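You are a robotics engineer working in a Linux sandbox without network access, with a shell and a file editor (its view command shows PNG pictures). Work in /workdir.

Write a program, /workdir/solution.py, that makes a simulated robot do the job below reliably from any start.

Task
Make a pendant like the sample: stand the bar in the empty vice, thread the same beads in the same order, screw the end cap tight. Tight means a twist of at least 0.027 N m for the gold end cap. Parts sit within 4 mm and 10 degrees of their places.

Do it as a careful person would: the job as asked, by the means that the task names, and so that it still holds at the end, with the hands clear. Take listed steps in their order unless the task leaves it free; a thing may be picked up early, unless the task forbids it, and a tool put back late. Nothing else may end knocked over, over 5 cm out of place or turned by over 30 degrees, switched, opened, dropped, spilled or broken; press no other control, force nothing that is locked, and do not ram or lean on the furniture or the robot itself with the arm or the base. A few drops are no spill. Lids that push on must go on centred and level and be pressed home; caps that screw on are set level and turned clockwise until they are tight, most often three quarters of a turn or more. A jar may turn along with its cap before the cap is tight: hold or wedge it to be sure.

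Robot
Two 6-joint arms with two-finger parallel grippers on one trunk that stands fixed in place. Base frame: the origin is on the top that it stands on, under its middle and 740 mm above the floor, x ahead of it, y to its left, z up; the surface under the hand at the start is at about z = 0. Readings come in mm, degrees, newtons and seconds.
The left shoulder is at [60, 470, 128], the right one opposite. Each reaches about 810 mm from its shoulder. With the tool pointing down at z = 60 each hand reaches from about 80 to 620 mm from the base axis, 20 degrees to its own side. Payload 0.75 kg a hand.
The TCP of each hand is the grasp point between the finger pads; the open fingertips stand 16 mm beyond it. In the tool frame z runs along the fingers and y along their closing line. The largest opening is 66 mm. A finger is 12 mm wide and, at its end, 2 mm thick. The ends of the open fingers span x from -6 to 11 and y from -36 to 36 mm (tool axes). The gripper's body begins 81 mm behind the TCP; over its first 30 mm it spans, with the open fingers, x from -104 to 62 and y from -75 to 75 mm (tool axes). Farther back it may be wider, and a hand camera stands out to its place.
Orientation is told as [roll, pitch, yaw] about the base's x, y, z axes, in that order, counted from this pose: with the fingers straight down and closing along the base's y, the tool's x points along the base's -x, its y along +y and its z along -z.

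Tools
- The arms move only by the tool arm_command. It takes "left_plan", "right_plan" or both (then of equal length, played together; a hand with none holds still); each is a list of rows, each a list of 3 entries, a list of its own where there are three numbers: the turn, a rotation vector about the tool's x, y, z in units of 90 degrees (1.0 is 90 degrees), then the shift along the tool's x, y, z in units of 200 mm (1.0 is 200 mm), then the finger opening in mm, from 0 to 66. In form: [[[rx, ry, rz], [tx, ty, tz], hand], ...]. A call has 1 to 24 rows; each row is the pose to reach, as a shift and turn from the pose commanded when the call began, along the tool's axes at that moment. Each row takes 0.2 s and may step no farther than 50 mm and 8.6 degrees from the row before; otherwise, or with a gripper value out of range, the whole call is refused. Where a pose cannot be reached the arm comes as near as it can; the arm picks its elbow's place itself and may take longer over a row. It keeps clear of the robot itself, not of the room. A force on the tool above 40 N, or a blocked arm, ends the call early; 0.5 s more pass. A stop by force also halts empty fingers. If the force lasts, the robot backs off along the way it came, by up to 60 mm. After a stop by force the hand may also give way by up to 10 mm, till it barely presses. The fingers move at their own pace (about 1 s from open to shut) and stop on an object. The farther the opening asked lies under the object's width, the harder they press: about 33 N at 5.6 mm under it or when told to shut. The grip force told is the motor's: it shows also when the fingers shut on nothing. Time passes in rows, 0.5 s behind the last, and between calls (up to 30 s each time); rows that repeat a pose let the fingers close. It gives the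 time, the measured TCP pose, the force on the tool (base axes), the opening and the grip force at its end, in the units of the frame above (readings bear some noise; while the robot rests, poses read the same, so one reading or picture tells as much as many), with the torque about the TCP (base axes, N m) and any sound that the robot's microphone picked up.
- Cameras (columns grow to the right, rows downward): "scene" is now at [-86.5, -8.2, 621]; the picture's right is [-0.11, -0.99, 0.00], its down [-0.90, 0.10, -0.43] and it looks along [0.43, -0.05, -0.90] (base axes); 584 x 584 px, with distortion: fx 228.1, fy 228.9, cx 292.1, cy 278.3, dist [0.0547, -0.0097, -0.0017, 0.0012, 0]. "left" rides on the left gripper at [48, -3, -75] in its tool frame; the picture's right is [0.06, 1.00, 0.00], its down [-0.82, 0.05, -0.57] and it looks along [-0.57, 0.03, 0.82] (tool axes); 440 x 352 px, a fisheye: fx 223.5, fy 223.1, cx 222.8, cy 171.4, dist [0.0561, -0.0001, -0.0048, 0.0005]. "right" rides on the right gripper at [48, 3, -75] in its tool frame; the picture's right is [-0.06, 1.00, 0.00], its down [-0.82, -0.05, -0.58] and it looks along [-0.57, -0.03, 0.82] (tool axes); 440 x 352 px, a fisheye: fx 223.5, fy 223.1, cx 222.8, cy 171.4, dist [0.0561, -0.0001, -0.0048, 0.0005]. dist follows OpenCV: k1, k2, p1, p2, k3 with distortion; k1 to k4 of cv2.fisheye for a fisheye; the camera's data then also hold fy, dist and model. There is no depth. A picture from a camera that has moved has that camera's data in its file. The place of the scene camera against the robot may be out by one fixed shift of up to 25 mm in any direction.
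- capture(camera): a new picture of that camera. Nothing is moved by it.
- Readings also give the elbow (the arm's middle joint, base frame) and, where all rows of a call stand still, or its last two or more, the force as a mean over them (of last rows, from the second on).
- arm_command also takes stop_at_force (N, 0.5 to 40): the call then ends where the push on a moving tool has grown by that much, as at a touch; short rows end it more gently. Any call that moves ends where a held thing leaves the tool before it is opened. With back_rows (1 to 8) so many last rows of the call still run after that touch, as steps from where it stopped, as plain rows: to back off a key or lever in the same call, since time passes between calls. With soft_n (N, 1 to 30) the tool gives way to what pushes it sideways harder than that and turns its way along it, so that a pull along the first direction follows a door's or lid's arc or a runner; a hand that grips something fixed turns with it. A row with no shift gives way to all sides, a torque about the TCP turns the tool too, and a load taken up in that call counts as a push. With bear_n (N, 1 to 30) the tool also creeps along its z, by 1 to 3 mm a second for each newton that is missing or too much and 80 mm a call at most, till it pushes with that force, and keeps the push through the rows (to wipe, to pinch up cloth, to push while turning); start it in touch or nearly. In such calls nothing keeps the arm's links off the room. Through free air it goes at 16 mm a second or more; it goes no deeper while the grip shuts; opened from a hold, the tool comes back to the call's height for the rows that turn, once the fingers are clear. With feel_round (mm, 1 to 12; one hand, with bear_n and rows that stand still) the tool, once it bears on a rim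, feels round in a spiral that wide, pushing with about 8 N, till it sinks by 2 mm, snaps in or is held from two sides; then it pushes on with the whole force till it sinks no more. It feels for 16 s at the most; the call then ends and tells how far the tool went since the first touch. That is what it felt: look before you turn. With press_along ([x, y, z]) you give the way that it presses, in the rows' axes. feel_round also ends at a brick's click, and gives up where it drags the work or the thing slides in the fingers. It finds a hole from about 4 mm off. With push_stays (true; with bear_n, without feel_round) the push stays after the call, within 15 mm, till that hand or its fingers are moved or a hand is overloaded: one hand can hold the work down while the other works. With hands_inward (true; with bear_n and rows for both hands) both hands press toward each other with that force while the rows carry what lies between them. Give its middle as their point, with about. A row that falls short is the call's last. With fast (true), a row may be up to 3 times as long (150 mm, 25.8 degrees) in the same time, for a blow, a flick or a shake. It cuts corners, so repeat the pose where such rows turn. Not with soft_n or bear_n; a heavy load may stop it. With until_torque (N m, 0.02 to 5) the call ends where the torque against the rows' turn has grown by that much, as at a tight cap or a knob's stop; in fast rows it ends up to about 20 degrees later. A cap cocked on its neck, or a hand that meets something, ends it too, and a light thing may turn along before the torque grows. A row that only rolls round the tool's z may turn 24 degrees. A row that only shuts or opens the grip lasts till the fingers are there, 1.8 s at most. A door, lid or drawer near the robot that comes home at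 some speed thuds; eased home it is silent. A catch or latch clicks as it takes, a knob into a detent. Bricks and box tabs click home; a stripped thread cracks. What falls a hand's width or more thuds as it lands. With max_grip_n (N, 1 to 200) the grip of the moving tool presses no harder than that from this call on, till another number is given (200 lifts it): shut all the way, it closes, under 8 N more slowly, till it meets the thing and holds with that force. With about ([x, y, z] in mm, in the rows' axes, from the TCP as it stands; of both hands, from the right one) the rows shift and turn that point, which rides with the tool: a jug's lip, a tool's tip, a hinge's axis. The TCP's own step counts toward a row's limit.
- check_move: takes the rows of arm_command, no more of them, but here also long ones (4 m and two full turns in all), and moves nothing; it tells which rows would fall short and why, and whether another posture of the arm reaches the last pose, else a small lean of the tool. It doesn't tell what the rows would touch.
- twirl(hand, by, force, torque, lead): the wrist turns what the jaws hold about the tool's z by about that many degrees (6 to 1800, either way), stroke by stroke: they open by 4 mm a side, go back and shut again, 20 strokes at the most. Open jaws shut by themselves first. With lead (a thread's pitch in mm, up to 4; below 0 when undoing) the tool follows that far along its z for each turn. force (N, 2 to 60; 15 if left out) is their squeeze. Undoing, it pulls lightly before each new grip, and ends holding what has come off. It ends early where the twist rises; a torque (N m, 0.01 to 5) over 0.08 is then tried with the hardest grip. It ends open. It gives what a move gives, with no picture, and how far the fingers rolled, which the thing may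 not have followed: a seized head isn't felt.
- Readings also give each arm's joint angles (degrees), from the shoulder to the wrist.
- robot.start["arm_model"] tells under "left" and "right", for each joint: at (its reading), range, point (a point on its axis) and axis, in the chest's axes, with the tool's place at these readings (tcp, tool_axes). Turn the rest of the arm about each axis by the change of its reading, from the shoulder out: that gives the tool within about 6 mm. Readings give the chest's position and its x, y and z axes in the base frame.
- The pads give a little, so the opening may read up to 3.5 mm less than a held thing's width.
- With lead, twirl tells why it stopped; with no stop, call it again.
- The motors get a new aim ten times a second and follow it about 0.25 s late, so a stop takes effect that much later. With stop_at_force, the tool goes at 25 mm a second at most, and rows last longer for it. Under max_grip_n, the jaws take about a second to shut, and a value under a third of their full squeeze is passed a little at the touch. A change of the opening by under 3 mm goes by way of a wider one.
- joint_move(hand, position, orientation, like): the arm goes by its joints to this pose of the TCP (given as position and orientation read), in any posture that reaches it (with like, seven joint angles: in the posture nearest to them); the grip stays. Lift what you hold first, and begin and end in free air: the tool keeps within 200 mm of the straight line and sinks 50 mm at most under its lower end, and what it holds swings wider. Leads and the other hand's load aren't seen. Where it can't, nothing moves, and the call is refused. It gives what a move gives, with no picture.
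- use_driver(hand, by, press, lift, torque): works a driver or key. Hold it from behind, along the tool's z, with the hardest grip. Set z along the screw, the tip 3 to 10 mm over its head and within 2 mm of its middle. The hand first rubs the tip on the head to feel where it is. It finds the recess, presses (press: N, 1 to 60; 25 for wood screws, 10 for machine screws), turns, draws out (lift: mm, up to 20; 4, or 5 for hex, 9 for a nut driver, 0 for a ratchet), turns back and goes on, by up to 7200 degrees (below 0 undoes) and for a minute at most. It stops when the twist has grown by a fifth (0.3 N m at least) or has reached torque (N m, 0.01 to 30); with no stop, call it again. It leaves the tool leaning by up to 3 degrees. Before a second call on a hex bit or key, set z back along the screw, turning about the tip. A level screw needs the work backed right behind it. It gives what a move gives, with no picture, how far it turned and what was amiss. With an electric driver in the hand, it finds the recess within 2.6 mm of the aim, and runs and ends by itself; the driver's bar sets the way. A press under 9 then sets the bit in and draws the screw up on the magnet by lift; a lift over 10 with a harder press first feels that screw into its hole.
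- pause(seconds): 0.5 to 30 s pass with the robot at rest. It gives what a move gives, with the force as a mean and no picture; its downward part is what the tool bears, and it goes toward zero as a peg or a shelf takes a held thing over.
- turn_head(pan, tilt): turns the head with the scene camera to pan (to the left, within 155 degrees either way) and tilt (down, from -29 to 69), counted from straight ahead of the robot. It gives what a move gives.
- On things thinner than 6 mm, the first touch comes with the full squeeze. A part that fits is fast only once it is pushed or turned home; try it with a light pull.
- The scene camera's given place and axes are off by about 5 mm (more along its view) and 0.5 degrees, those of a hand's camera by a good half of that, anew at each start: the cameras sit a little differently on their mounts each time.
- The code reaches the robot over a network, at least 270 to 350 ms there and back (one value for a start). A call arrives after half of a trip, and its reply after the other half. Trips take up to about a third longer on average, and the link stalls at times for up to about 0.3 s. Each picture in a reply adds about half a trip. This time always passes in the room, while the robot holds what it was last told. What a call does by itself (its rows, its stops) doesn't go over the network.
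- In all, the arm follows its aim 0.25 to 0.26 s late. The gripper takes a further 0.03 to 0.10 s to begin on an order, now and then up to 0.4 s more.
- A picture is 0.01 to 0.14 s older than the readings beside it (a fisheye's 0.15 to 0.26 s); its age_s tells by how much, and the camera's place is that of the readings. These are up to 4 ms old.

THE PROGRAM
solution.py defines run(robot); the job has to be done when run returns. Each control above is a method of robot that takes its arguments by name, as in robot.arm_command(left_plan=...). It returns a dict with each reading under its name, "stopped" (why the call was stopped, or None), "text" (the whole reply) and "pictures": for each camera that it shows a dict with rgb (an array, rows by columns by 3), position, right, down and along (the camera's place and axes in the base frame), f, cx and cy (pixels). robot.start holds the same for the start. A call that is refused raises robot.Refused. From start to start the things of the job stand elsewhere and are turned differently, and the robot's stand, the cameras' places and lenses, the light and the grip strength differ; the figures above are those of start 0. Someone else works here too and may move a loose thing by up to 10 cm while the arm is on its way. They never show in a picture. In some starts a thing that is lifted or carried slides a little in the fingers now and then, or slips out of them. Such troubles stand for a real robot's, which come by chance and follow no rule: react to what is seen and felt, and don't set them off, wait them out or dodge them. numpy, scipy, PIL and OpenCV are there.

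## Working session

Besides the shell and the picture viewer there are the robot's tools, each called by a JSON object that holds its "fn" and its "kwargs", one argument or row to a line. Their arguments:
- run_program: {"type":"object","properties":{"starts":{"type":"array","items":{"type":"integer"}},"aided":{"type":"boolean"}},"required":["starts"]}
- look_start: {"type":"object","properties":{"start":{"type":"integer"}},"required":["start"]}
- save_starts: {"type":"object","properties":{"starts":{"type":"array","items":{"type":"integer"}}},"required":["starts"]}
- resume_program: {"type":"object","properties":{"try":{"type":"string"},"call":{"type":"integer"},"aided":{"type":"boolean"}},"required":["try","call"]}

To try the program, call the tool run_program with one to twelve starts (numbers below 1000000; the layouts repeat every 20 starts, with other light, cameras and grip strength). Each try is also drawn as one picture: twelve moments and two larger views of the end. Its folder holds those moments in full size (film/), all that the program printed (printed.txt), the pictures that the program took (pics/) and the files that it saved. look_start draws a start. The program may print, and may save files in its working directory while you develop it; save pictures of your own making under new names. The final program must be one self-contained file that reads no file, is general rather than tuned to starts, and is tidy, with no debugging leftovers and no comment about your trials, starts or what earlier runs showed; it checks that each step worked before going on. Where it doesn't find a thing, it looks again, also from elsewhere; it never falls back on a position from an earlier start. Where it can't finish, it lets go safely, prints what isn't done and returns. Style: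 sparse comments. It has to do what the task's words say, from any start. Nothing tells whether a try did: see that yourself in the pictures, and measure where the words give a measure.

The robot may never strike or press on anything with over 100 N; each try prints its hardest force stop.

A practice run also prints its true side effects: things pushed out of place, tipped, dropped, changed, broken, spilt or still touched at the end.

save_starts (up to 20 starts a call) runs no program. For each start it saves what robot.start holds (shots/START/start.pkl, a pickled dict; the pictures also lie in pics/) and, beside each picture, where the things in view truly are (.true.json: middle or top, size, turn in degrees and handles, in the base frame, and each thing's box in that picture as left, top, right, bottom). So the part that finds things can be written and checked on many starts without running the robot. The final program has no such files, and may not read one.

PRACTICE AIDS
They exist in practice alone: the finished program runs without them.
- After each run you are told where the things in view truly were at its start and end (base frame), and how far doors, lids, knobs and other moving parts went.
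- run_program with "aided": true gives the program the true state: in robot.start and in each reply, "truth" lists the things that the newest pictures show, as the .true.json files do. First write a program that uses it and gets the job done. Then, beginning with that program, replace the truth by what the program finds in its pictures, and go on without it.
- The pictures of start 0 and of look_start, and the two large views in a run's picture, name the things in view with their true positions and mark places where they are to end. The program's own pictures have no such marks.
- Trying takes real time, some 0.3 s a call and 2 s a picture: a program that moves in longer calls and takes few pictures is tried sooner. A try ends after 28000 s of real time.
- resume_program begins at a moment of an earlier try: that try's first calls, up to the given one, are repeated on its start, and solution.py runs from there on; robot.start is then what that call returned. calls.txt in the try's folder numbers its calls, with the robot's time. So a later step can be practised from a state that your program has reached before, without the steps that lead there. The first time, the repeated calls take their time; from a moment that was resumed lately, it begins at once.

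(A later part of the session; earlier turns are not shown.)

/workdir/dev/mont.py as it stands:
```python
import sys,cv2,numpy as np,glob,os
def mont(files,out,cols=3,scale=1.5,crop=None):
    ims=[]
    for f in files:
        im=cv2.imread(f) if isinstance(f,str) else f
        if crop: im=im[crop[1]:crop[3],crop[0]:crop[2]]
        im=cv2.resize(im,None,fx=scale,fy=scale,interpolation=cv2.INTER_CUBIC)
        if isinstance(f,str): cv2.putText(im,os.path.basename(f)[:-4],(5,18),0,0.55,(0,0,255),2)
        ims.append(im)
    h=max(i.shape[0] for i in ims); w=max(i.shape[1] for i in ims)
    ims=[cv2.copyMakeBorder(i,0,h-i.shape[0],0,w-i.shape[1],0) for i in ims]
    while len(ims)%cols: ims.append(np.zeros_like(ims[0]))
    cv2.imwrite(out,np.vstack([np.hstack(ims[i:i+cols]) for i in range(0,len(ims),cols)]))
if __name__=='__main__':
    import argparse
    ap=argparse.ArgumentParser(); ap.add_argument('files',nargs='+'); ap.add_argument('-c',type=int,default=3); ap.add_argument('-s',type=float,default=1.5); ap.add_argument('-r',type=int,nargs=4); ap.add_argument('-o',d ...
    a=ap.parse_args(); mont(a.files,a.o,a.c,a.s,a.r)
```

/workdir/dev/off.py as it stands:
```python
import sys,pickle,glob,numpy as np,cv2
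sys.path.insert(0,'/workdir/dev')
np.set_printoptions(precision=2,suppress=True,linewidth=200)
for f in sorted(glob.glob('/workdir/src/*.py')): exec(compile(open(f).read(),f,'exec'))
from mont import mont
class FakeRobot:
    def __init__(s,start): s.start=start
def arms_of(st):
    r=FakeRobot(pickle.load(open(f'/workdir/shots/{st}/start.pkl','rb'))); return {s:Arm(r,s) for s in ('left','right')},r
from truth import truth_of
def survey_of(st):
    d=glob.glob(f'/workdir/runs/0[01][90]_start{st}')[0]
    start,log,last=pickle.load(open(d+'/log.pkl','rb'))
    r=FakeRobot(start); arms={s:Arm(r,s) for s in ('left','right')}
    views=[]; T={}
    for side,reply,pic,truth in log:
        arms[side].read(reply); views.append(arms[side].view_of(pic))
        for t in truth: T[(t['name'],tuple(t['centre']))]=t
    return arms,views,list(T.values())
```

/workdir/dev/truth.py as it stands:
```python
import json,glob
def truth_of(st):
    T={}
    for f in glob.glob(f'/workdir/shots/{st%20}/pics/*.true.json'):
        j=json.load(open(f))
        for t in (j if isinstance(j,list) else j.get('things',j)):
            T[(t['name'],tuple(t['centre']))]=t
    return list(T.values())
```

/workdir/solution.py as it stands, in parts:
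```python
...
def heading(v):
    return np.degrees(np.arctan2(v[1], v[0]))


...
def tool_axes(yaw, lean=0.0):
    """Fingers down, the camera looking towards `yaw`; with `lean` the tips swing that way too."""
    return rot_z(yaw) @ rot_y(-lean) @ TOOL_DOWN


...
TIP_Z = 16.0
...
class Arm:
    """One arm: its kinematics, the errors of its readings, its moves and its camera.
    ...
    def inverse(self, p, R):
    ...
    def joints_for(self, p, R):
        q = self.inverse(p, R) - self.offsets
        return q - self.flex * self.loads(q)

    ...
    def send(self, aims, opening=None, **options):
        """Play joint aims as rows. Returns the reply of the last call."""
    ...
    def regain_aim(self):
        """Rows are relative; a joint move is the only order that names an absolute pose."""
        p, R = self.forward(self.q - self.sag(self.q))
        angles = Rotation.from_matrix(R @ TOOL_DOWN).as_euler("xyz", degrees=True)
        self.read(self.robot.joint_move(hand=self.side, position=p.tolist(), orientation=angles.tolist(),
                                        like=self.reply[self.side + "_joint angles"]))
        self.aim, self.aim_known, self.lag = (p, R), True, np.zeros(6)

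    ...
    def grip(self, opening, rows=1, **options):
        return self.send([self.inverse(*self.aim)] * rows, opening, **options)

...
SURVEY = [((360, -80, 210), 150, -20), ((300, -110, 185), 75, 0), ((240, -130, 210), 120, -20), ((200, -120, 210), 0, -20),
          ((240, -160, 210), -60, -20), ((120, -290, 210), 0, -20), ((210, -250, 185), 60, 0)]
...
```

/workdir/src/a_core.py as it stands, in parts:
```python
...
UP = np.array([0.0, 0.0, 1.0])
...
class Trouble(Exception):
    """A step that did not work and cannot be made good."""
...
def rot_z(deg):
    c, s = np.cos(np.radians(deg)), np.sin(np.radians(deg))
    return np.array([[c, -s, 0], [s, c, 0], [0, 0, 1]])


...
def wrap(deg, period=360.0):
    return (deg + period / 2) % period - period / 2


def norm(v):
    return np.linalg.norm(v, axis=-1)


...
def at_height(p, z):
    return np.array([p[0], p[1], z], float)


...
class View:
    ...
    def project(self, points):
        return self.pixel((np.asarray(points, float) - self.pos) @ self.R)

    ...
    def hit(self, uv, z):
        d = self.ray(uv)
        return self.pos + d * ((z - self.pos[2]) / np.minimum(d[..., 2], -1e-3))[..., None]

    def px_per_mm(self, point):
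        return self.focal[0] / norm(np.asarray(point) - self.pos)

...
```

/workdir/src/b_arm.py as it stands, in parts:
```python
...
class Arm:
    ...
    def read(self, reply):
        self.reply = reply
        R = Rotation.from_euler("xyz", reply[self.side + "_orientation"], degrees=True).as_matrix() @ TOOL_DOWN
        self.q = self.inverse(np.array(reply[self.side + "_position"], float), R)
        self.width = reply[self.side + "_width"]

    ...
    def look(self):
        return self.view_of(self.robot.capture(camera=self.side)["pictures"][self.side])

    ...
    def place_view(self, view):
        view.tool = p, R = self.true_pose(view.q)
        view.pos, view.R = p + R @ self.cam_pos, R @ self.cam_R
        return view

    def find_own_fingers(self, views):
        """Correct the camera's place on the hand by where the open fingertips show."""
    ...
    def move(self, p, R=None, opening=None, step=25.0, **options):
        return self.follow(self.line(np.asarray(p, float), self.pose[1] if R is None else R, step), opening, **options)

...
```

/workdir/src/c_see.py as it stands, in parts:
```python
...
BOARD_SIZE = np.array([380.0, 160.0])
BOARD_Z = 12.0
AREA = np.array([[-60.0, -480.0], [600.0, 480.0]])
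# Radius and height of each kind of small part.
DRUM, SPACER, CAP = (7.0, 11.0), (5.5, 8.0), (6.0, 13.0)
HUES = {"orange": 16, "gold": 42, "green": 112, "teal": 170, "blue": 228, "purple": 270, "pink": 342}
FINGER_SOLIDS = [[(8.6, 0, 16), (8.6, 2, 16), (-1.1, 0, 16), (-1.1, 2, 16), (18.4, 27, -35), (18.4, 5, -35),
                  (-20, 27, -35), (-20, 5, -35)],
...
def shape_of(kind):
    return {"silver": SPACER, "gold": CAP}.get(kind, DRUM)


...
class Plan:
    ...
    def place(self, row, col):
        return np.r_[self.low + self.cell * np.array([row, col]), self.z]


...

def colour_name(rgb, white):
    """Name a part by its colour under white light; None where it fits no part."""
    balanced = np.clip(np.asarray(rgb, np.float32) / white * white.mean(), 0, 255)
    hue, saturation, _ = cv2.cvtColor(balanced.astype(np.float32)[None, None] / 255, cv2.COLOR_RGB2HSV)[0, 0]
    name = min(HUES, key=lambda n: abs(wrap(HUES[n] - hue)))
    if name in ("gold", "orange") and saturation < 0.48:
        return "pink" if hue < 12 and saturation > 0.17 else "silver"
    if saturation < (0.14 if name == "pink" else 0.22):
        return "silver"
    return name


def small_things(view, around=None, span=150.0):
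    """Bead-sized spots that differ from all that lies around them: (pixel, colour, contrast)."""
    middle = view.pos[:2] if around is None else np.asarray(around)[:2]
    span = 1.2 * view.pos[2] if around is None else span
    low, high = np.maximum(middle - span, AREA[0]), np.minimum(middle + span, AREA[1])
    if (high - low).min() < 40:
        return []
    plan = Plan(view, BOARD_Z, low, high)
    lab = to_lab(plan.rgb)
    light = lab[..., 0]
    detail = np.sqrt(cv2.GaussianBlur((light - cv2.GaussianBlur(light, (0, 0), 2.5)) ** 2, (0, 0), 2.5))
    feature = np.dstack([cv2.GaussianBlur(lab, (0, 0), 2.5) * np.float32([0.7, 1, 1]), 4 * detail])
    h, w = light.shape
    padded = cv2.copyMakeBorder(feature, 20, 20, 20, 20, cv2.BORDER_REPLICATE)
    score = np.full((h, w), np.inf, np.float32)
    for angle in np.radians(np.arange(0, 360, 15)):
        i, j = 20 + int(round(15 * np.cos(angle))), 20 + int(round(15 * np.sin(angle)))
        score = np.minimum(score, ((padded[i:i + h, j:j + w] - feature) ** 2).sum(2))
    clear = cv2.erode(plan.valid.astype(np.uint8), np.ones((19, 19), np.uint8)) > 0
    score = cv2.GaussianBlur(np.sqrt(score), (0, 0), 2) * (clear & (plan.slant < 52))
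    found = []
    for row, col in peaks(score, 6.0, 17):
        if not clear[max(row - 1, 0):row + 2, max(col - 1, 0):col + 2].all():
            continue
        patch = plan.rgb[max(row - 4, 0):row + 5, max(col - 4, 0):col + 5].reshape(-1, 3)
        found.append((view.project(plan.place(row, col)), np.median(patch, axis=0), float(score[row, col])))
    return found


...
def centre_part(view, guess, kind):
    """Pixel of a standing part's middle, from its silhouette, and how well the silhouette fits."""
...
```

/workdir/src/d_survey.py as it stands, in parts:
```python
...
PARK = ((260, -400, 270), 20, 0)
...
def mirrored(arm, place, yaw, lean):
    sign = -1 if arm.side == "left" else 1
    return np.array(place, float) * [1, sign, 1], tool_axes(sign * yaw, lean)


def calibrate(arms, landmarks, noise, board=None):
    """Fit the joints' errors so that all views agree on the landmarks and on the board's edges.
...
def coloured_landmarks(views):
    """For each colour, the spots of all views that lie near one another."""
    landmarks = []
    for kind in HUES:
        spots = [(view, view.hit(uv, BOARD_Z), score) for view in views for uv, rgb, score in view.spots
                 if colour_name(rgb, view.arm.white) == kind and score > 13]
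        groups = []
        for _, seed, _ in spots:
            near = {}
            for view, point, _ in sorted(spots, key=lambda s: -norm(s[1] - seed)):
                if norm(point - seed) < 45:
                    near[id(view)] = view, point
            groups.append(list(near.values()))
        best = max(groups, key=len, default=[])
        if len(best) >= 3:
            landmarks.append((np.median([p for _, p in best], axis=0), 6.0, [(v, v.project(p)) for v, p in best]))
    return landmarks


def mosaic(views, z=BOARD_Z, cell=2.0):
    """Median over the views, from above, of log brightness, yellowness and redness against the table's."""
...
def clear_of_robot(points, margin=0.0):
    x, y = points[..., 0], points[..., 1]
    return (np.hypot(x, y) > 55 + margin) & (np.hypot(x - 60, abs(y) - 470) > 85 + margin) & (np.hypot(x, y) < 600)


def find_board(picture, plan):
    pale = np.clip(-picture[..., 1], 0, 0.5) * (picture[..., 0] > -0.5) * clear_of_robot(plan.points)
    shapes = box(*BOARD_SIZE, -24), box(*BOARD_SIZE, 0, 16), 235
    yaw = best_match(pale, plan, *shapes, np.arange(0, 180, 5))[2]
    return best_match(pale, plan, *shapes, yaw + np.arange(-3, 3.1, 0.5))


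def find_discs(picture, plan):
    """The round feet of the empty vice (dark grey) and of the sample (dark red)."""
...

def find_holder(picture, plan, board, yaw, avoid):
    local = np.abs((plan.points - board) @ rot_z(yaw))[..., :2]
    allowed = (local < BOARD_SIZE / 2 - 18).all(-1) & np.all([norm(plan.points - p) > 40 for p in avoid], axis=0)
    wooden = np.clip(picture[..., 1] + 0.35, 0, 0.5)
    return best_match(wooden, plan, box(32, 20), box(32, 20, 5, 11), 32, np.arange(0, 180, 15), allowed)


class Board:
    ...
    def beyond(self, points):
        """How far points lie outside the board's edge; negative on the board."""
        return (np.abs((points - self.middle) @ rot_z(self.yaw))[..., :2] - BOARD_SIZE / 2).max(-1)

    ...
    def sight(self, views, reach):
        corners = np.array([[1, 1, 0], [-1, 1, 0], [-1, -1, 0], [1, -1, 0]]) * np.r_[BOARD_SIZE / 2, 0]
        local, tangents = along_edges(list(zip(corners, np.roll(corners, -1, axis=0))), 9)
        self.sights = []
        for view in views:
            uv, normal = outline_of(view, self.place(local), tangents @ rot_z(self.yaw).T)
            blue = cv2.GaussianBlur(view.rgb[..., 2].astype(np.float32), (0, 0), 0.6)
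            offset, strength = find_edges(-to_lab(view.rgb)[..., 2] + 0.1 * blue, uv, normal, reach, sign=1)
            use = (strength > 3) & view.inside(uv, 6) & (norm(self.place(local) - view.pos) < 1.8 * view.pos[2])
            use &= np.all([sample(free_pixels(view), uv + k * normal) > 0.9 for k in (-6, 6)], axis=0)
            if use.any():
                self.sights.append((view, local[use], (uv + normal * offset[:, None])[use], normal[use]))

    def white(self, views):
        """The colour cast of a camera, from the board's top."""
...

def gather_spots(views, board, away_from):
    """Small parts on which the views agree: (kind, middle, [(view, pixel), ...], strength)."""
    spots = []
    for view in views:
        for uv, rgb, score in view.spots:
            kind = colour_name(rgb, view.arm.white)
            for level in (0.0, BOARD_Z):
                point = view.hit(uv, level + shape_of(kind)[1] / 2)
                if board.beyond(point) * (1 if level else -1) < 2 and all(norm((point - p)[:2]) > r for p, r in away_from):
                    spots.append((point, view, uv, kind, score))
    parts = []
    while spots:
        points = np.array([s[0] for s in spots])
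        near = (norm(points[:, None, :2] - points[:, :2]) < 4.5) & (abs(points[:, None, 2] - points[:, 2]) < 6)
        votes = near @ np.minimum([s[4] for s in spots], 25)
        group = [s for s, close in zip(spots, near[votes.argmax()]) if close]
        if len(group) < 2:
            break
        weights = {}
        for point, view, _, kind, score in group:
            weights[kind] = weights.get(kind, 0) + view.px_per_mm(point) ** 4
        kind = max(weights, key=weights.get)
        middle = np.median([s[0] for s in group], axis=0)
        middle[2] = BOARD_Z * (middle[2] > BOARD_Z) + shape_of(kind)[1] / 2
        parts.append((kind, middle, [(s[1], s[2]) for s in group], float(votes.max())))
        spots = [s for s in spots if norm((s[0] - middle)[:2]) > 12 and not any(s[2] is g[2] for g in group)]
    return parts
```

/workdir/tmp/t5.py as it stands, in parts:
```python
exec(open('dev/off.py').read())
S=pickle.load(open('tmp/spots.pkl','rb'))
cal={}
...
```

View /workdir/tmp/m.png

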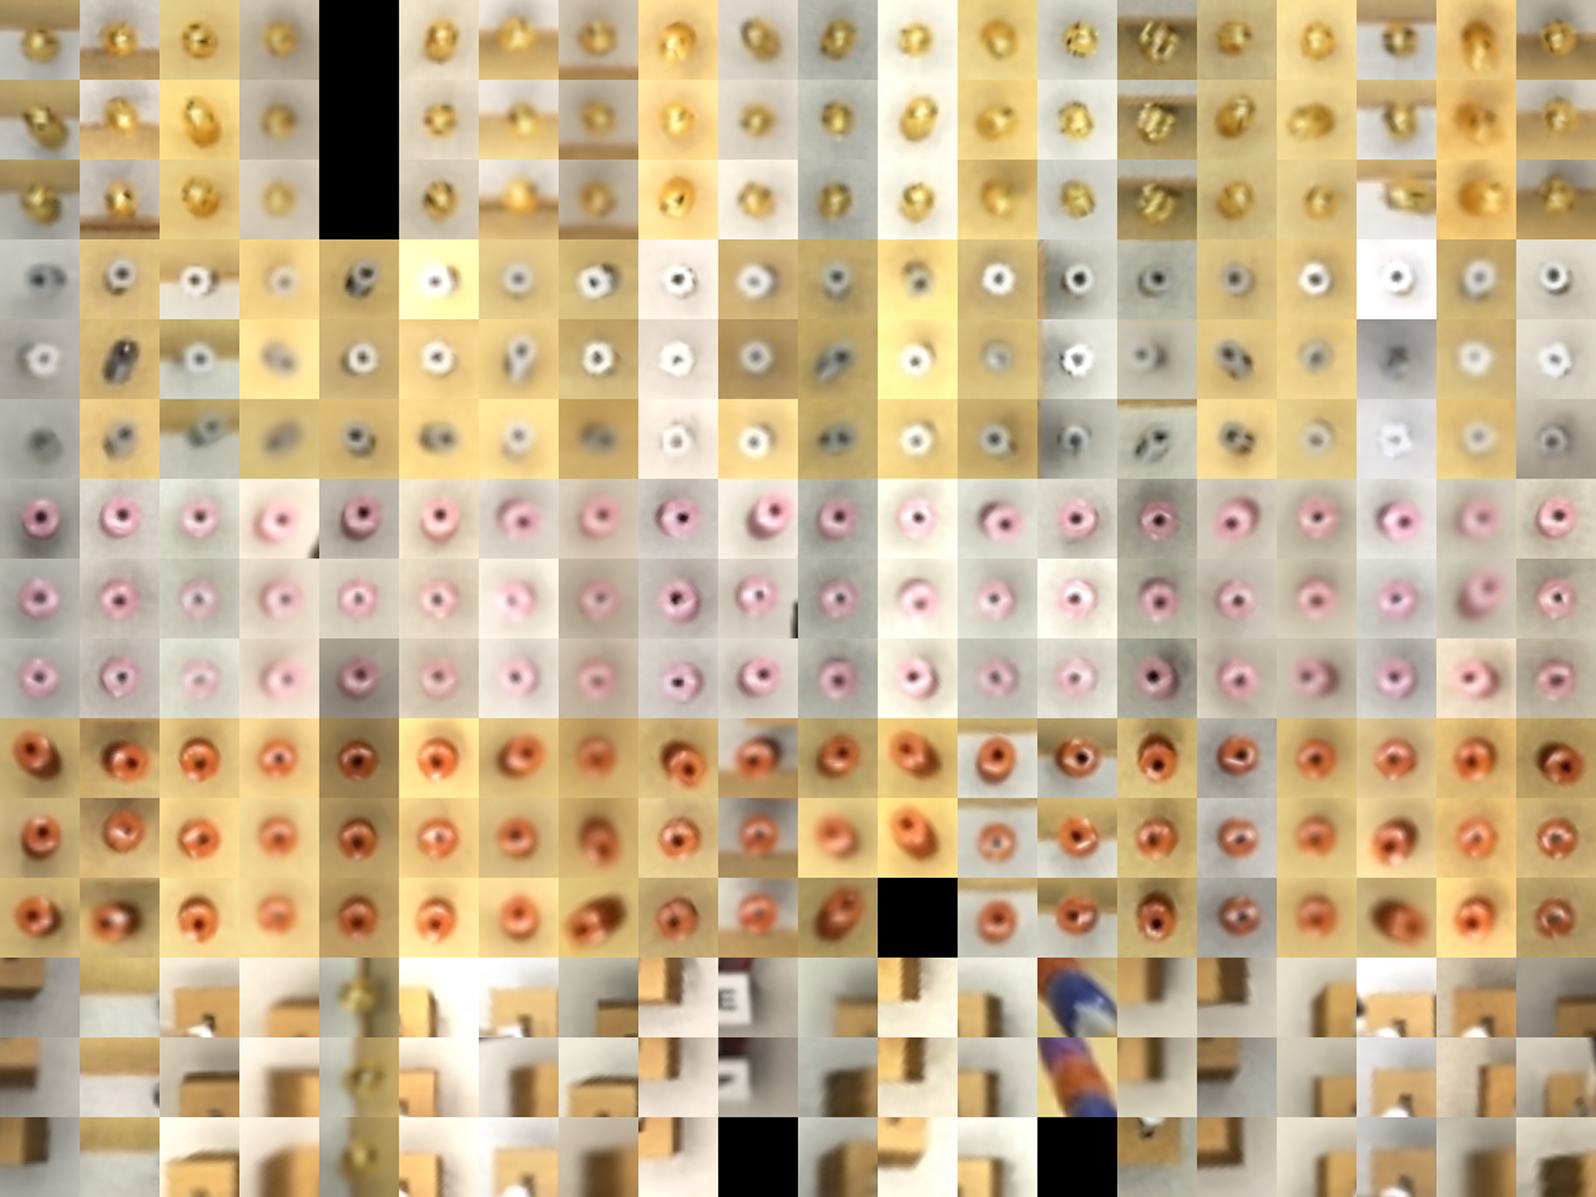

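```bash
cd /workdir && cat > tmp/t6.py <<'E'
exec(open('dev/off.py').read())
cal=pickle.load(open('tmp/patches.pkl','rb'))
yy,xx=np.indices((57,57)); m=np.hypot(yy-28,xx-28)<9
for name in ('gold','silver','pink','orange','teal','green','blue','purple'):
    H=[];H2=[]
    for st in cal:
        for x in cal[st]:
            if x[0]!=name: continue
            cs=[];ws=[]
            for rgb,w,ppm,sc in x[4]:
                c=np.median(rgb[m],0)/w; cs.append(c/c.mean()); ws.append(ppm**4)
                H.append(cv2.cvtColor((c/300).astype(np.float32)[None,None],cv2.COLOR_RGB2HSV)[0,0])
            H2.append(cv2.cvtColor((np.average(cs,0,ws)/3).astype(np.float32)[None,None],cv2.COLOR_RGB2HSV)[0,0])
    for Hh in (H,H2):
        Hh=np.array(Hh); h0=HUES.get(name,40)
        print(name,len(Hh),'hue',np.percentile(h0+wrap(Hh[:,0]-h0),[0,2,50,98,100]),'sat',np.percentile(Hh[:,1],[0,2,50,98,100]))
E
python tmp/t6.py
```

```text
gold 126 hue [37.87 38.86 42.02 45.72 47.64] sat [0.35 0.4  0.52 0.72 0.73]
gold 19 hue [39.05 39.59 42.32 43.76 43.81] sat [0.45 0.45 0.51 0.68 0.7 ]
silver 258 hue [-139.24 -137.82   40.74  214.    219.86] sat [0.   0.01 0.05 0.21 0.43]
silver 40 hue [-137.57 -136.96   40.54  213.59  218.49] sat [0.01 0.01 0.06 0.17 0.22]
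pink 136 hue [302.77 318.7  335.58 355.56 357.32] sat [0.1  0.13 0.19 0.25 0.27]
pink 20 hue [311.88 319.89 336.33 337.58 337.58] sat [0.12 0.13 0.19 0.23 0.23]
orange 131 hue [14.35 15.63 19.32 22.5  25.2 ] sat [0.46 0.47 0.63 0.76 0.79]
orange 20 hue [16.21 16.6  19.21 21.2  21.56] sat [0.56 0.56 0.63 0.67 0.67]
teal 126 hue [ 88.97 159.33 182.5  186.08 186.76] sat [0.22 0.27 0.41 0.49 0.49]
teal 20 hue [179.83 180.23 182.61 185.16 185.23] sat [0.35 0.36 0.42 0.45 0.46]
green 139 hue [ 90.74 107.62 116.78 126.21 128.66] sat [0.2  0.21 0.29 0.34 0.37]
green 20 hue [110.88 112.06 117.42 121.68 122.81] sat [0.25 0.26 0.28 0.32 0.32]
blue 143 hue [229.51 229.94 232.16 238.6  241.19] sat [0.33 0.37 0.51 0.6  0.6 ]
blue 20 hue [230.64 230.7  231.89 235.93 237.31] sat [0.44 0.44 0.52 0.55 0.55]
purple 142 hue [257.78 259.01 264.77 271.32 275.62] sat [0.26 0.29 0.37 0.45 0.46]
purple 20 hue [260.25 260.44 265.09 268.01 268.15] sat [0.35 0.35 0.38 0.41 0.41]
```

```bash
cd /workdir && python - <<'E'
s=open('src/c_see.py').read()
s=s.replace('''HUES = {"orange": 16, "gold": 42, "green": 112, "teal": 170, "blue": 228, "purple": 270, "pink": 342}
''','''# Hue and least saturation of each colour; what is paler is silver.
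HUES = {"orange": (19, 0.33), "gold": (42, 0.32), "green": (117, 0.15), "teal": (182, 0.17), "blue": (232, 0.2),
        "purple": (265, 0.17), "pink": (335, 0.1)}
''')
a=s.index('def colour_name'); b=s.index('def small_things')
s=s[:a]+'''def colour_name(rgb):
    hue, saturation, _ = cv2.cvtColor(np.float32(rgb / (np.max(rgb) + 1e-6))[None, None], cv2.COLOR_RGB2HSV)[0, 0]
    name = min(HUES, key=lambda n: abs(wrap(HUES[n][0] - hue)))
    return name if saturation > HUES[name][1] else "silver"


'''+s[b:]
s=s.replace("BOARD_Z = 12.0\n","BOARD_Z = 12.0\nBOARD_RIM = 2.5\n")
open('src/c_see.py','w').write(s)
s=open('src/d_survey.py').read()
s=s.replace("colour_name(rgb, view.arm.white) == kind","colour_name(rgb / view.arm.white) == kind")
s=s.replace("np.r_[BOARD_SIZE / 2, 0]","np.r_[BOARD_SIZE / 2 - BOARD_RIM, 0]")
a=s.index('def gather_spots')
s=s[:a]+'''class Part:
    """A bead or the cap. Its axis is UP while it stands."""

    def __init__(self, kind, middle, strength=0.0, seen=()):
        self.kind, self.middle, self.strength, self.seen = kind, middle, strength, seen
        self.axis = UP


class Site:
    """All that is known of the table."""

    def __init__(self, arms):
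        self.arms = arms
        self.views = []

    def look_round(self, poses):
        for arm, other in (self.arms, self.arms[::-1]):
            other.move(*mirrored(other, *PARK), step=40)
            for pose in poses:
                arm.move(*mirrored(arm, *pose), step=40, hold=2)
                self.views.append(arm.look())

    def survey(self):
        for arm in self.arms:
            arm.find_own_fingers([view for view in self.views if view.arm is arm][::2])
        for view in self.views:
            view.spots = small_things(view.arm.place_view(view))
        landmarks = coloured_landmarks(self.views)
        if len(landmarks) < 3:
            raise Trouble("too few beads are in sight")
        for noise in (6.0, 1.0):
            points = calibrate(self.arms, landmarks, noise)
            landmarks = [(at_height(p, BOARD_Z), spread, seen) for p, (_, spread, seen) in zip(points, landmarks)]
        self.board = Board(*find_board(*mosaic(self.views))[1:])
        for arm in self.arms:
            arm.white = self.board.white([view for view in self.views if view.arm is arm])
        for reach in (5.0, 2.5):
            self.find_things()
            self.board.sight(self.views, reach)
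            landmarks = []
            for part in self.parts:
                fits = [(view, *centre_part(view, view.hit(uv, part.middle[2]), part.kind)) for view, uv in part.seen]
                seen = [(view, uv) for view, uv, share in fits if share > 0.6]
                if part.strength > 70 and len(seen) > 1:
                    landmarks.append((part.middle, 0.5, seen))
            calibrate(self.arms, landmarks, 0.4, self.board)
        self.find_things()

    def find_things(self):
        picture, plan = mosaic(self.views)
        (_, self.vice, _), (_, self.sample, _) = find_discs(picture, plan)
        _, self.holder, self.holder_yaw = find_holder(picture, plan, self.board, [self.vice, self.sample])
        self.parts = self.gather_spots(self.views)

    def may_hold_part(self, point):
        local = np.abs((point - self.holder) @ rot_z(self.holder_yaw))
        return (norm((point - self.vice)[:2]) > 33 and norm((point - self.sample)[:2]) > 35
                and (local[0] > 22 or local[1] > 16) and clear_of_robot(point, 3))

    def gather_spots(self, views, least=2):
        """Small parts on which the views agree, the surest first."""
        spots = []
        for view in views:
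            for uv, rgb, score in view.spots:
                for level in (0.0, BOARD_Z):
                    point = view.hit(uv, level + 5.5)
                    if self.board.beyond(point) * (1 if level else -1) < 4 and self.may_hold_part(point):
                        spots.append((point, view, uv, rgb / view.arm.white / (rgb.mean() + 1), score))
        parts = []
        while spots:
            points = np.array([s[0] for s in spots])
            apart = norm(points[:, None, :2] - points[:, :2]) + abs(points[:, None, 2] - points[:, 2])
            votes = np.maximum(1 - (apart / 6) ** 4, 0) @ np.clip([s[4] - 5 for s in spots], 0, 20) * 1.25
            group = [s for s, d in zip(spots, apart[votes.argmax()]) if d < 5]
            if len(group) < least:
                break
            weights = [view.px_per_mm(point) ** 4 for point, view, *_ in group]
            kind = colour_name(np.average([s[3] for s in group], axis=0, weights=weights))
            middle = np.median([s[0] for s in group], axis=0)
            middle[2] += shape_of(kind)[1] / 2 - 5.5
            parts.append(Part(kind, middle, float(votes.max()), [(s[1], s[2]) for s in group]))
            spots = [s for s in spots if norm((s[0] - middle)[:2]) > 11 and not any(s[2] is g[2] for g in group)]
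        return parts
'''
s=s.replace('''def find_holder(picture, plan, board, yaw, avoid):
    local = np.abs((plan.points - board) @ rot_z(yaw))[..., :2]
    allowed = (local < BOARD_SIZE / 2 - 18).all(-1) & np.all(''','''def find_holder(picture, plan, board, avoid):
    allowed = (board.beyond(plan.points) < -18) & np.all(''')
open('src/d_survey.py','w').write(s)
E
cat > tmp/t4.py <<'E'
exec(open('dev/off.py').read())
import time
S=pickle.load(open('tmp/spots.pkl','rb'))
sites={}
for st in range(20):
    arms,views,T=survey_of(st); t0=time.time()
    small_things=lambda v:S[st][views.index(v)]
    site=Site(list(arms.values())); site.views=views; site.survey(); board=site.board
    TT=[t for t in T if t['name'].endswith('bead') or 'cap' in t['name']]; C=np.array([t['centre'] for t in TT])
    pts=np.array([p.middle for p in site.parts[:7]])
    e=np.array([p-C[norm(C-p).argmin()] for p in pts]); off=np.median(e,0)
    em=np.concatenate([((vw.project(board.place(l))-uv)*n).sum(1) for vw,l,uv,n in board.sights])
    real=[];false=[]
    for p in site.parts:
        k=norm(C+off-p.middle).argmin()
        if norm(C[k]+off-p.middle)<6: real.append((round(p.strength),p.kind if TT[k]['name'].startswith(p.kind) else p.kind+'!='+TT[k]['name']))
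        else: false.append((round(p.strength),p.kind))
    print(st,'edge',np.percentile(em,[16,50,84]),'sd',e.std(0),round(time.time()-t0,1),len(real),[r for r in real if '!' in r[1]],'weakest',sorted(real)[:1],'false',false[:3],flush=True)
    sites[st]=(site,T,off)
pickle.dump(sites,open('tmp/sites.pkl','wb'))
E
python tmp/t4.py
```

```text
0 edge [-0.39 -0.16  0.11] sd [0.96 0.39 0.23] 7.5 9 [] weakest [(125, 'orange')] false []
1 edge [-0.41 -0.25 -0.02] sd [0.87 0.81 0.23] 7.2 9 [] weakest [(125, 'blue')] false [(33, 'silver')]
2 edge [-0.45 -0.29 -0.1 ] sd [1.31 1.28 0.53] 7.1 9 [] weakest [(112, 'silver')] false []
3 edge [-0.28 -0.08  0.12] sd [0.59 0.75 0.36] 8.4 9 [] weakest [(110, 'silver')] false []
4 edge [-0.38 -0.18  0.05] sd [1.4  1.97 0.17] 9.3 8 [] weakest [(99, 'silver')] false [(48, 'gold'), (28, 'gold')]
5 edge [-0.39 -0.23 -0.05] sd [0.73 0.82 0.36] 6.1 9 [] weakest [(71, 'silver')] false []
6 edge [-0.32 -0.1   0.12] sd [0.41 0.64 0.23] 6.8 9 [] weakest [(78, 'gold')] false [(38, 'silver')]
7 edge [-0.46 -0.25 -0.1 ] sd [1.32 1.01 0.23] 6.3 9 [] weakest [(86, 'gold')] false [(27, 'silver')]
8 edge [-0.48 -0.26 -0.05] sd [0.53 0.36 0.36] 7.2 9 [] weakest [(125, 'blue')] false []
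9 edge [-0.33 -0.19  0.03] sd [0.42 0.45 0.36] 6.2 9 [] weakest [(94, 'orange')] false []
10 edge [-0.44 -0.25  0.01] sd [0.77 0.78 0.17] 6.3 9 [] weakest [(160, 'silver')] false []
11 edge [-0.46 -0.25 -0.05] sd [0.49 0.53 0.36] 6.8 9 [] weakest [(75, 'orange')] false [(44, 'gold'), (36, 'gold'), (36, 'gold')]
12 edge [-0.48 -0.29 -0.07] sd [0.87 0.77 0.17] 6.6 9 [] weakest [(100, 'silver')] false [(40, 'silver')]
13 edge [-0.44 -0.21 -0.05] sd [0.67 0.54 0.36] 7.3 9 [] weakest [(143, 'orange')] false [(33, 'gold')]
14 edge [-0.44 -0.28 -0.11] sd [0.93 0.47 0.36] 7.3 9 [] weakest [(92, 'green')] false []
15 edge [-0.45 -0.29 -0.13] sd [0.25 0.33 0.36] 9.4 9 [] weakest [(100, 'silver')] false []
16 edge [-0.29 -0.13  0.03] sd [0.41 0.29 0.36] 7.3 9 [] weakest [(100, 'blue')] false [(26, 'gold')]
17 edge [-0.4  -0.19 -0.  ] sd [0.83 0.85 0.23] 8.2 9 [] weakest [(63, 'gold')] false [(41, 'silver'), (29, 'gold')]
18 edge [-0.5  -0.25  0.01] sd [0.51 0.56 0.17] 6.4 9 [] weakest [(77, 'gold')] false []
19 edge [-0.41 -0.21 -0.01] sd [1.27 1.24 0.23] 6.7 9 [] weakest [(114, 'gold')] false [(30, 'silver'), (25, 'gold'), (18, 'silver')]
```

```bash
cd /workdir && sed -i 's/BOARD_RIM = 2.5/BOARD_RIM = 2.8/' src/c_see.py && cat > dev/exp.py <<'E'


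import pickle
class Lab:
    """dev only"""
    def __init__(s, robot):
        s.robot = robot; s.log = []
        s.arms = [Arm(robot, x) for x in ("left", "right")]
        s.truth = {}
        cap = robot.capture
        class R:
            def __getattr__(_, n): return getattr(robot, n)
            def capture(_, **k):
                r = cap(**k); s.last = r.get("truth", [])
                for t in s.last: s.truth[(t["name"], tuple(np.round(np.array(t["centre"]) / 30)) if "spacer" in t["name"] else 0)] = t
                return r
        for a in s.arms: a.robot = R(); a.regain_aim()
        s.site = Site(s.arms); s.site.look_round(SURVEY); s.site.survey()
        s.arms[1].move(*mirrored(s.arms[1], *PARK), step=40)
        C = np.array([t["centre"] for t in s.truth.values() if t["name"].endswith("bead")])
        P = np.array([p.middle for p in s.site.parts if p.kind != "gold"][:7])
        Q = C[[norm(C - p).argmin() for p in P]]
        a, b = Q[:, 0] + 1j * Q[:, 1], P[:, 0] + 1j * P[:, 1]
        s.m = np.linalg.lstsq(np.c_[a, np.ones(len(a))], b, rcond=None)[0]
    def conv(s, c):
        z = (c[0] + 1j * c[1]) * s.m[0] + s.m[1]
        return np.array([z.real, z.imag, c[2]])
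    def get(s, name):
        t = [t for t in s.truth.values() if t["name"].startswith(name)][-1]
        return s.conv(t["centre"]), t["yaw"] + np.degrees(np.angle(s.m[0])), t
    def snap(s, arm, tag, show=()):
        v = arm.look(); v.tag = tag
        s.log.append((tag, arm.side, v.rgb, v.q, v.width, s.last, [a.q.copy() for a in s.arms]))
        out = [f"{n}: {np.round(s.conv(t['centre']),1)} yaw {t['yaw']:.0f} tilt {t['tilt']}" for n in show for t in s.last if t["name"].startswith(n)]
        if show: print("  ", tag, *out)
        return v
    def say(s, arm, tag, local=(0, 0, TIP_Z)):
        r = arm.reply
        print(tag, "tip", np.round(arm.point(np.array(local, float)), 1), "w", arm.width, "g", r[arm.side + "_grasp_force"], "F", r[arm.side + "_wrist_force"], r["stopped"] or "", r["text"].split("t:")[0][:300].strip())
    def save(s):
        for a in s.arms: a.robot = None
        for v in s.site.views: v.spots = None
        pickle.dump(dict(log=s.log, cal=[(a.offsets, a.flex, a.cam_pos, a.cam_R, a.white) for a in s.arms], m=s.m, start=s.robot.start), open("log.pkl", "wb"))
def at(point, R, local):
    return np.asarray(point, float) - R @ np.asarray(local, float), R
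def arrive(arm, p, R, n=3, tol=0.5):
    arm.move(p, R, step=12)
    for k in range(n):
        e = p + R[:, 2] * TIP_Z - arm.point(np.array([0, 0, TIP_Z]))
        if norm(e[:2]) < tol and abs(e[2]) < 2 * tol: break
        q = arm.joints_for(p, R)
        arm.send([arm.inverse(*arm.aim) + 0.8 * (q - arm.q)])
E
cat > tmp/main.py <<'E'
def run(robot):
    L = Lab(robot); O, A = L.arms
    try:
        bar, byaw, _ = L.get("pendant bar"); vice, vyaw, _ = L.get("bead vice")
        print("bar", bar, byaw, "vice", vice, vyaw)
        O.move(vice + [125, 55, 75], tool_axes(heading([-125, -55]) , 35), step=30)
        L.snap(O, "obs0")
        y0 = 90 + wrap(byaw, 180)
        R = tool_axes(y0); G = np.array([3, 0, TIP_Z])
        A.move(*at(at_height(bar, 160), R, G), step=30); L.snap(A, "over")
        A.move(*at(at_height(bar, 115), R, G)); L.snap(A, "over2")
        A.move(*at(at_height(bar, 80), R, G), opening=30); L.snap(A, "around")
        arrive(A, *at(at_height(bar, 55), R, G)); L.say(A, "at", G); L.snap(A, "at")
        A.grip(0); L.say(A, "shut", G); L.snap(A, "shut", ["pendant"]); L.snap(O, "shut")
        A.move(*at(at_height(bar, 75), R, G), step=5); L.say(A, "lift", G); L.snap(A, "lift", ["pendant"]); L.snap(O, "lift")
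        A.move(*at(at_height(bar, 110), R, G), step=10)
        y1 = y0 + wrap(vyaw - byaw, 180); R = tool_axes(y1)
        A.move(*at(at_height(vice, 110), R, G), step=10); L.snap(A, "carry", ["pendant", "bead vice"])
        top = vice[2] + 12
        arrive(A, *at(at_height(vice, top + 41 + 5), R, G)); L.say(A, "hover", G); L.snap(A, "hover", ["pendant", "bead vice"]); L.snap(O, "hover")
        A.move(*at(at_height(vice, top + 41 - 3), R, G), step=2); L.say(A, "down", G); L.snap(A, "down", ["pendant", "bead vice"]); L.snap(O, "down")
        A.send([A.inverse(*A.aim)] * 15, bear_n=6, feel_round=4); L.say(A, "feel", G); print(A.reply["text"][-700:]); L.snap(A, "feel", ["pendant", "bead vice"]); L.snap(O, "feel")
        A.regain_aim()
        A.grip(30); L.say(A, "open", G); L.snap(O, "open", ["pendant", "bead vice"])
        A.move(*at(at_height(vice, 130), R, G), step=10); L.snap(A, "clear", ["pendant", "bead vice"]); L.snap(O, "clear")
    finally:
        L.save()
E
cat > dev/mk.sh <<'E'
#!/bin/bash
cd /workdir; cat src/*.py dev/exp.py tmp/main.py > solution.py
E
chmod +x dev/mk.sh; dev/mk.sh
```

```text
(no output)
```

{"fn": "run_program", "kwargs": {
  "starts": [8],
  "aided": true
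}}

```text
start 8: the program ran to its end; ended at 154 s after 76 calls; force stops 0; side effects: none; picture: runs/011_start8/film.png
truly, at the start (base frame, mm): bead vice middle [215.0, -40.0, 24.0], turned 124.0 degrees; pendant bar middle [219.0, 33.0, 57.0], turned -180.0 degrees; silver spacer bead middle [297.0, -230.0, 4.0], turned 172.0 degrees; teal drum bead middle [207.0, 204.0, 6.0], turned 20.0 degrees; purple drum bead middle [301.0, -139.0, 6.0], turned 25.0 degrees; orange drum bead middle [294.0, -191.0, 6.0], turned -133.0 degrees; blue drum bead middle [46.0, -209.0, 6.0], turned 120.0 degrees; silver spacer bead middle [232.0, 81.0, 16.0], turned -39.0 degrees; gold end cap middle [367.0, 95.0, 6.0], turned 170.0 degrees; beading board middle [179.0, -40.0, 13.0], turned 90.0 degrees; sample pendant middle [140.0, 95.0, 64.0], turned 90.0 degrees; green drum bead middle [131.0, -156.0, 18.0], turned 90.0 degrees; pink drum bead middle [179.0, -200.0, 18.0], turned 90.0 degrees
truly, at the end (base frame, mm): bead vice middle [215.0, -40.0, 24.0], turned 124.0 degrees; pendant bar middle [215.0, -40.0, 79.0], turned 152.0 degrees; silver spacer bead middle [297.0, -230.0, 4.0], turned 172.0 degrees; teal drum bead middle [207.0, 204.0, 6.0], turned 20.0 degrees; purple drum bead middle [301.0, -139.0, 6.0], turned 25.0 degrees; orange drum bead middle [294.0, -191.0, 6.0], turned -133.0 degrees; blue drum bead middle [46.0, -209.0, 6.0], turned 120.0 degrees; silver spacer bead middle [232.0, 81.0, 16.0], turned -38.0 degrees; gold end cap middle [367.0, 95.0, 6.0], turned 170.0 degrees; beading board middle [179.0, -40.0, 13.0], turned 90.0 degrees; green drum bead middle [131.0, -156.0, 18.0], turned 90.0 degrees; sample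 pendant middle [140.0, 95.0, 64.0], turned 90.0 degrees; pink drum bead middle [179.0, -200.0, 18.0], turned 90.0 degrees
bar [226.34809112  33.25587745  57.        ] -179.9878655806395 vice [222.36949782 -39.63602638  24.        ] 124.01213441936049
at tip [226.2  32.   51.1] w 30.0 g 0.1 F [2.9, 7.6, 1.5]  
shut tip [226.5  31.8  49.6] w 1.6 g 33.2 F [0.6, 0.6, -0.5]  
   shut pendant: [226.3  33.3  57. ] yaw -180 tilt 2
lift tip [226.5  32.5  71.2] w 1.6 g 32.8 F [0.3, -0.9, -4.7]  
   lift pendant: [226.3  34.3  79. ] yaw 180 tilt 2
   carry pendant: [216.4 -36.6 115. ] yaw 125 tilt 2 bead vice: [222.4 -39.6  24. ] yaw 124 tilt 0
hover tip [222.4 -39.2  79.9] w 1.6 g 33.0 F [-1.4, -3.0, -0.4]  
   hover pendant: [224.4 -37.6  87. ] yaw 124 tilt 3 bead vice: [222.4 -39.6  24. ] yaw 124 tilt 0
down tip [222.  -40.7  72.9] w 1.6 g 33.3 F [0.6, 1.0, 3.3]  
   down pendant: [224.4 -39.6  80. ] yaw 124 tilt 3 bead vice: [222.4 -39.6  24. ] yaw 124 tilt 0
feel tip [222.  -39.   68.2] w 2.0 g 33.1 F [6.4, 6.8, 9.1]  
asp_force: 0.0
left_joint angles: [47.0, 50.3, 0.0, 42.9, 30.3, 100.7, -108.6]
left_elbow: [242.9, 273.0, 274.0]
right_position: [224.2, -43.9, 85.4]
right_orientation: [-2.5, 0.0, 30.1]
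right_wrist_force: [6.4, 6.8, 9.1]
right_mean force: [0.93, -0.04, 8.78]
right_wrist_torque: [0.04, -0.16, 0.11]
right_width: 2.0
right_grasp_force: 33.1
right_joint angles: [69.8, 24.1, 0.0, 83.9, -1.9, 73.6, 40.2]
right_elbow: [121.0, -303.9, 378.1]
right joints allow a turn about the tool's z of: [130.0, -210.0]
the right tool went since the first touch: [-0.5, 0.5, -3.2]
chest position: [-0.0, 0.1, 128.0]
chest axes: [[1.0, 0.0, 0.0001], [0.0, 1.0, 0.0], [-0.0001, 0.0, 1.0]]
head pan, tilt: [-13.9, 56.9]
   feel pendant: [223.4 -37.6  78. ] yaw 153 tilt 2 bead vice: [222.4 -39.6  24. ] yaw 124 tilt 0
open tip [221.6 -38.8  68.4] w 29.6 g 0.2 F [-0.8, -1.1, -0.1]  
   open pendant: [222.4 -39.6  79. ] yaw 152 tilt 0 bead vice: [222.4 -39.6  24. ] yaw 124 tilt 0
   clear pendant: [222.4 -39.6  79. ] yaw 152 tilt 0 bead vice: [222.4 -39.6  24. ] yaw 124 tilt 0
```

```bash
cd /workdir && cat > dev/show.py <<'E'
import sys,pickle,cv2,numpy as np,argparse
sys.path.insert(0,'/workdir/dev')
from mont import mont
ap=argparse.ArgumentParser(); ap.add_argument('run'); ap.add_argument('-t',nargs='*'); ap.add_argument('-a'); ap.add_argument('-c',type=int,default=4); ap.add_argument('-s',type=float,default=1); ap.add_argument('-r',type=int,nargs=4); ap.add_argument('-i',type=int,nargs=2)
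a=ap.parse_args()
log=pickle.load(open(f'/workdir/runs/{a.run}/log.pkl','rb'))['log']
ims=[]
for k,e in enumerate(log):
    if a.t and not any(t in e[0] for t in a.t): continue
    if a.a and e[1]!=a.a: continue
    if a.i and not a.i[0]<=k<a.i[1]: continue
    im=np.ascontiguousarray(e[2][...,::-1])
    if a.r: im=im[a.r[1]:a.r[3],a.r[0]:a.r[2]]
    im=cv2.resize(im,None,fx=a.s,fy=a.s,interpolation=cv2.INTER_CUBIC)
    cv2.putText(im,f'{k} {e[0]} {e[1][0]}',(4,16),0,.55,(0,0,255),2); ims.append(im)
mont(ims,'/workdir/tmp/m.png',a.c,1)
E
python dev/show.py 011_start8 -c 5 -s 1.3 -r 90 0 350 260
```

```text
(no output)
```

View /workdir/tmp/m.png

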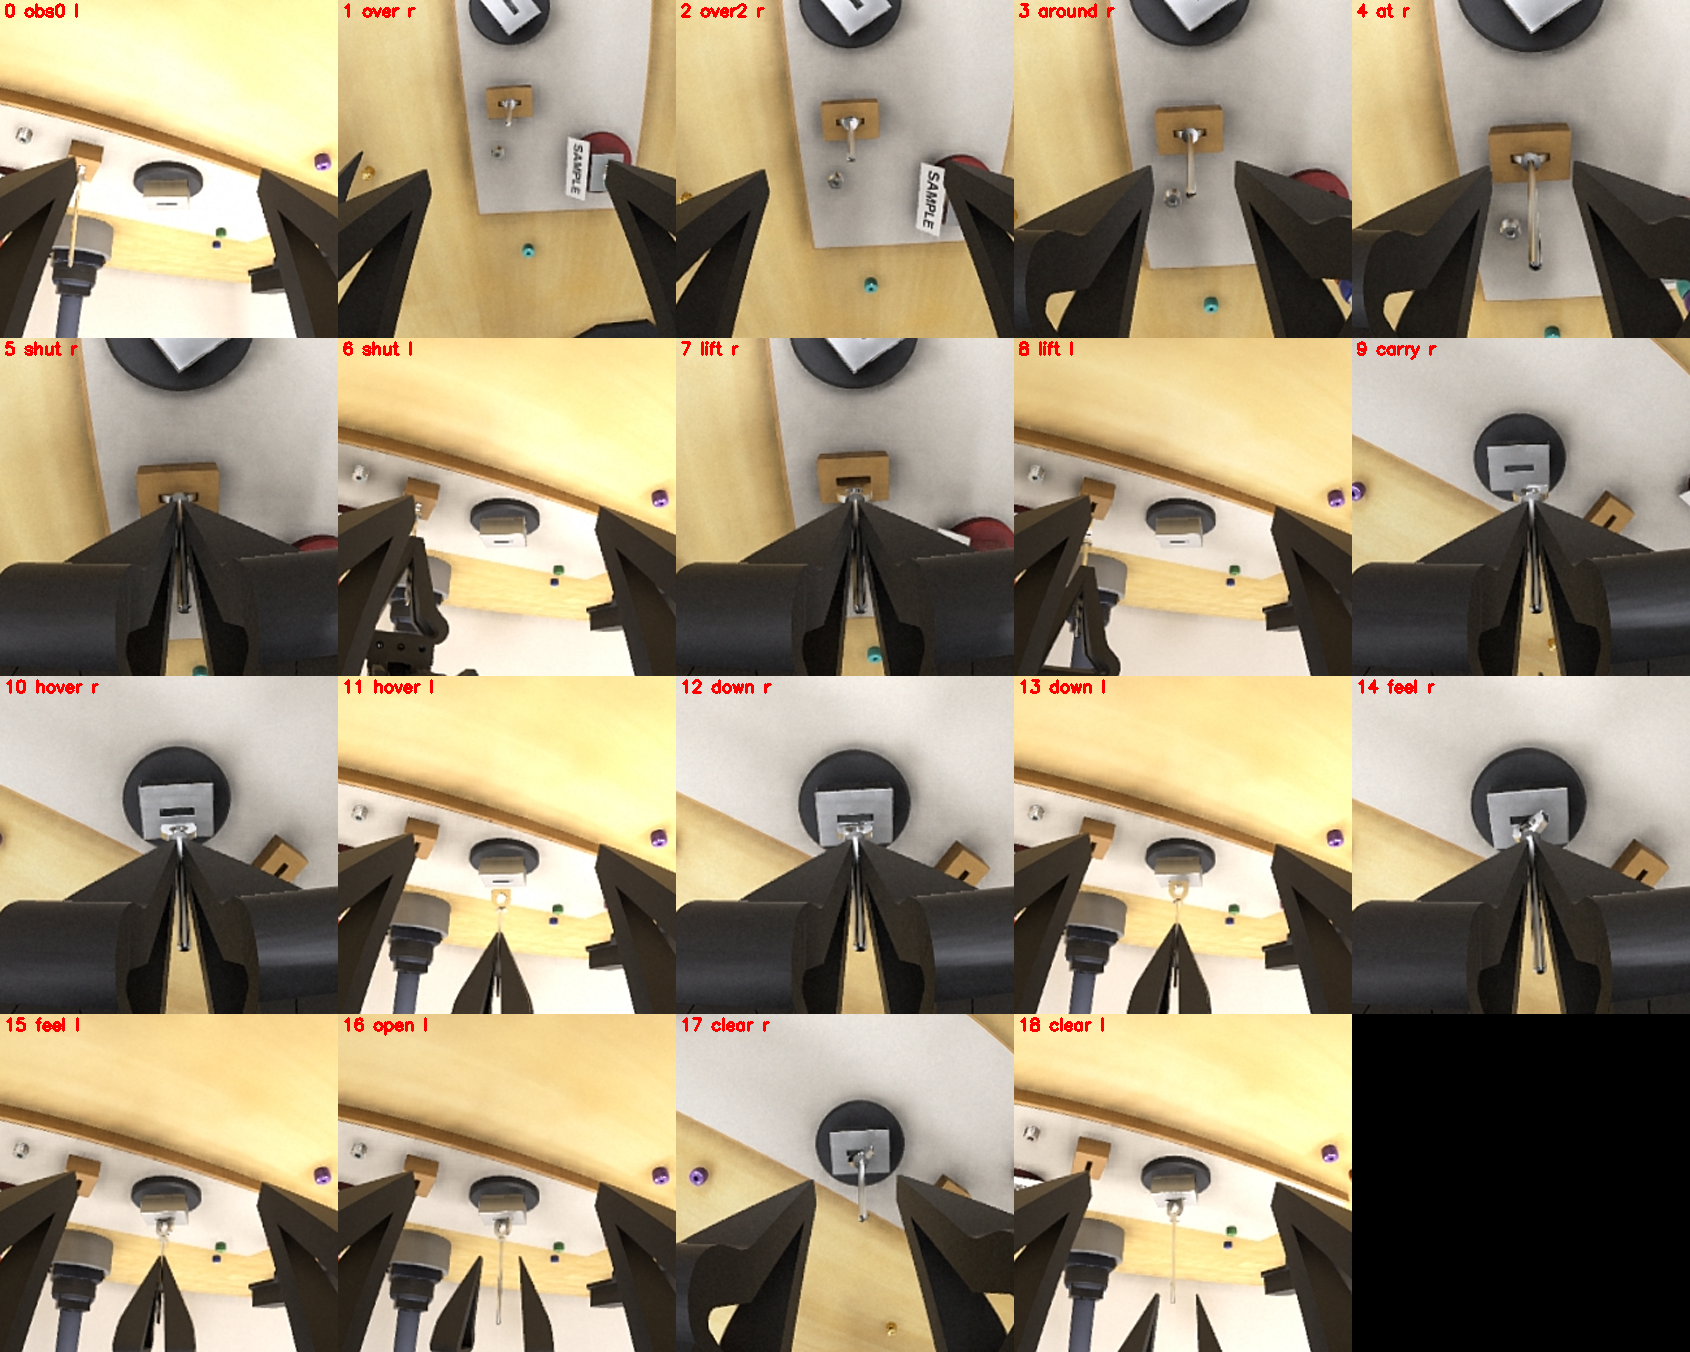

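```bash
cd /workdir && python - <<'E'
import pickle,cv2,numpy as np,sys
sys.path.insert(0,'dev')
from mont import mont
log=pickle.load(open('runs/011_start8/log.pkl','rb'))['log']
ims=[]
for k,(x,y) in {4:(229,125),7:(226,118),9:(228,110),10:(228,112),12:(228,115),14:(228,115),17:(232,115),11:(215,165),13:(215,160),18:(213,160)}.items():
    im=log[k][2][y-30:y+30,x-28:x+28,::-1]
    im=cv2.resize(im,None,fx=6,fy=6,interpolation=cv2.INTER_CUBIC); cv2.putText(im,str(k),(4,16),0,.6,(0,0,255),2); ims.append(im)
mont(ims,'tmp/m.png',5,1)
E
```

```text
(no output)
```

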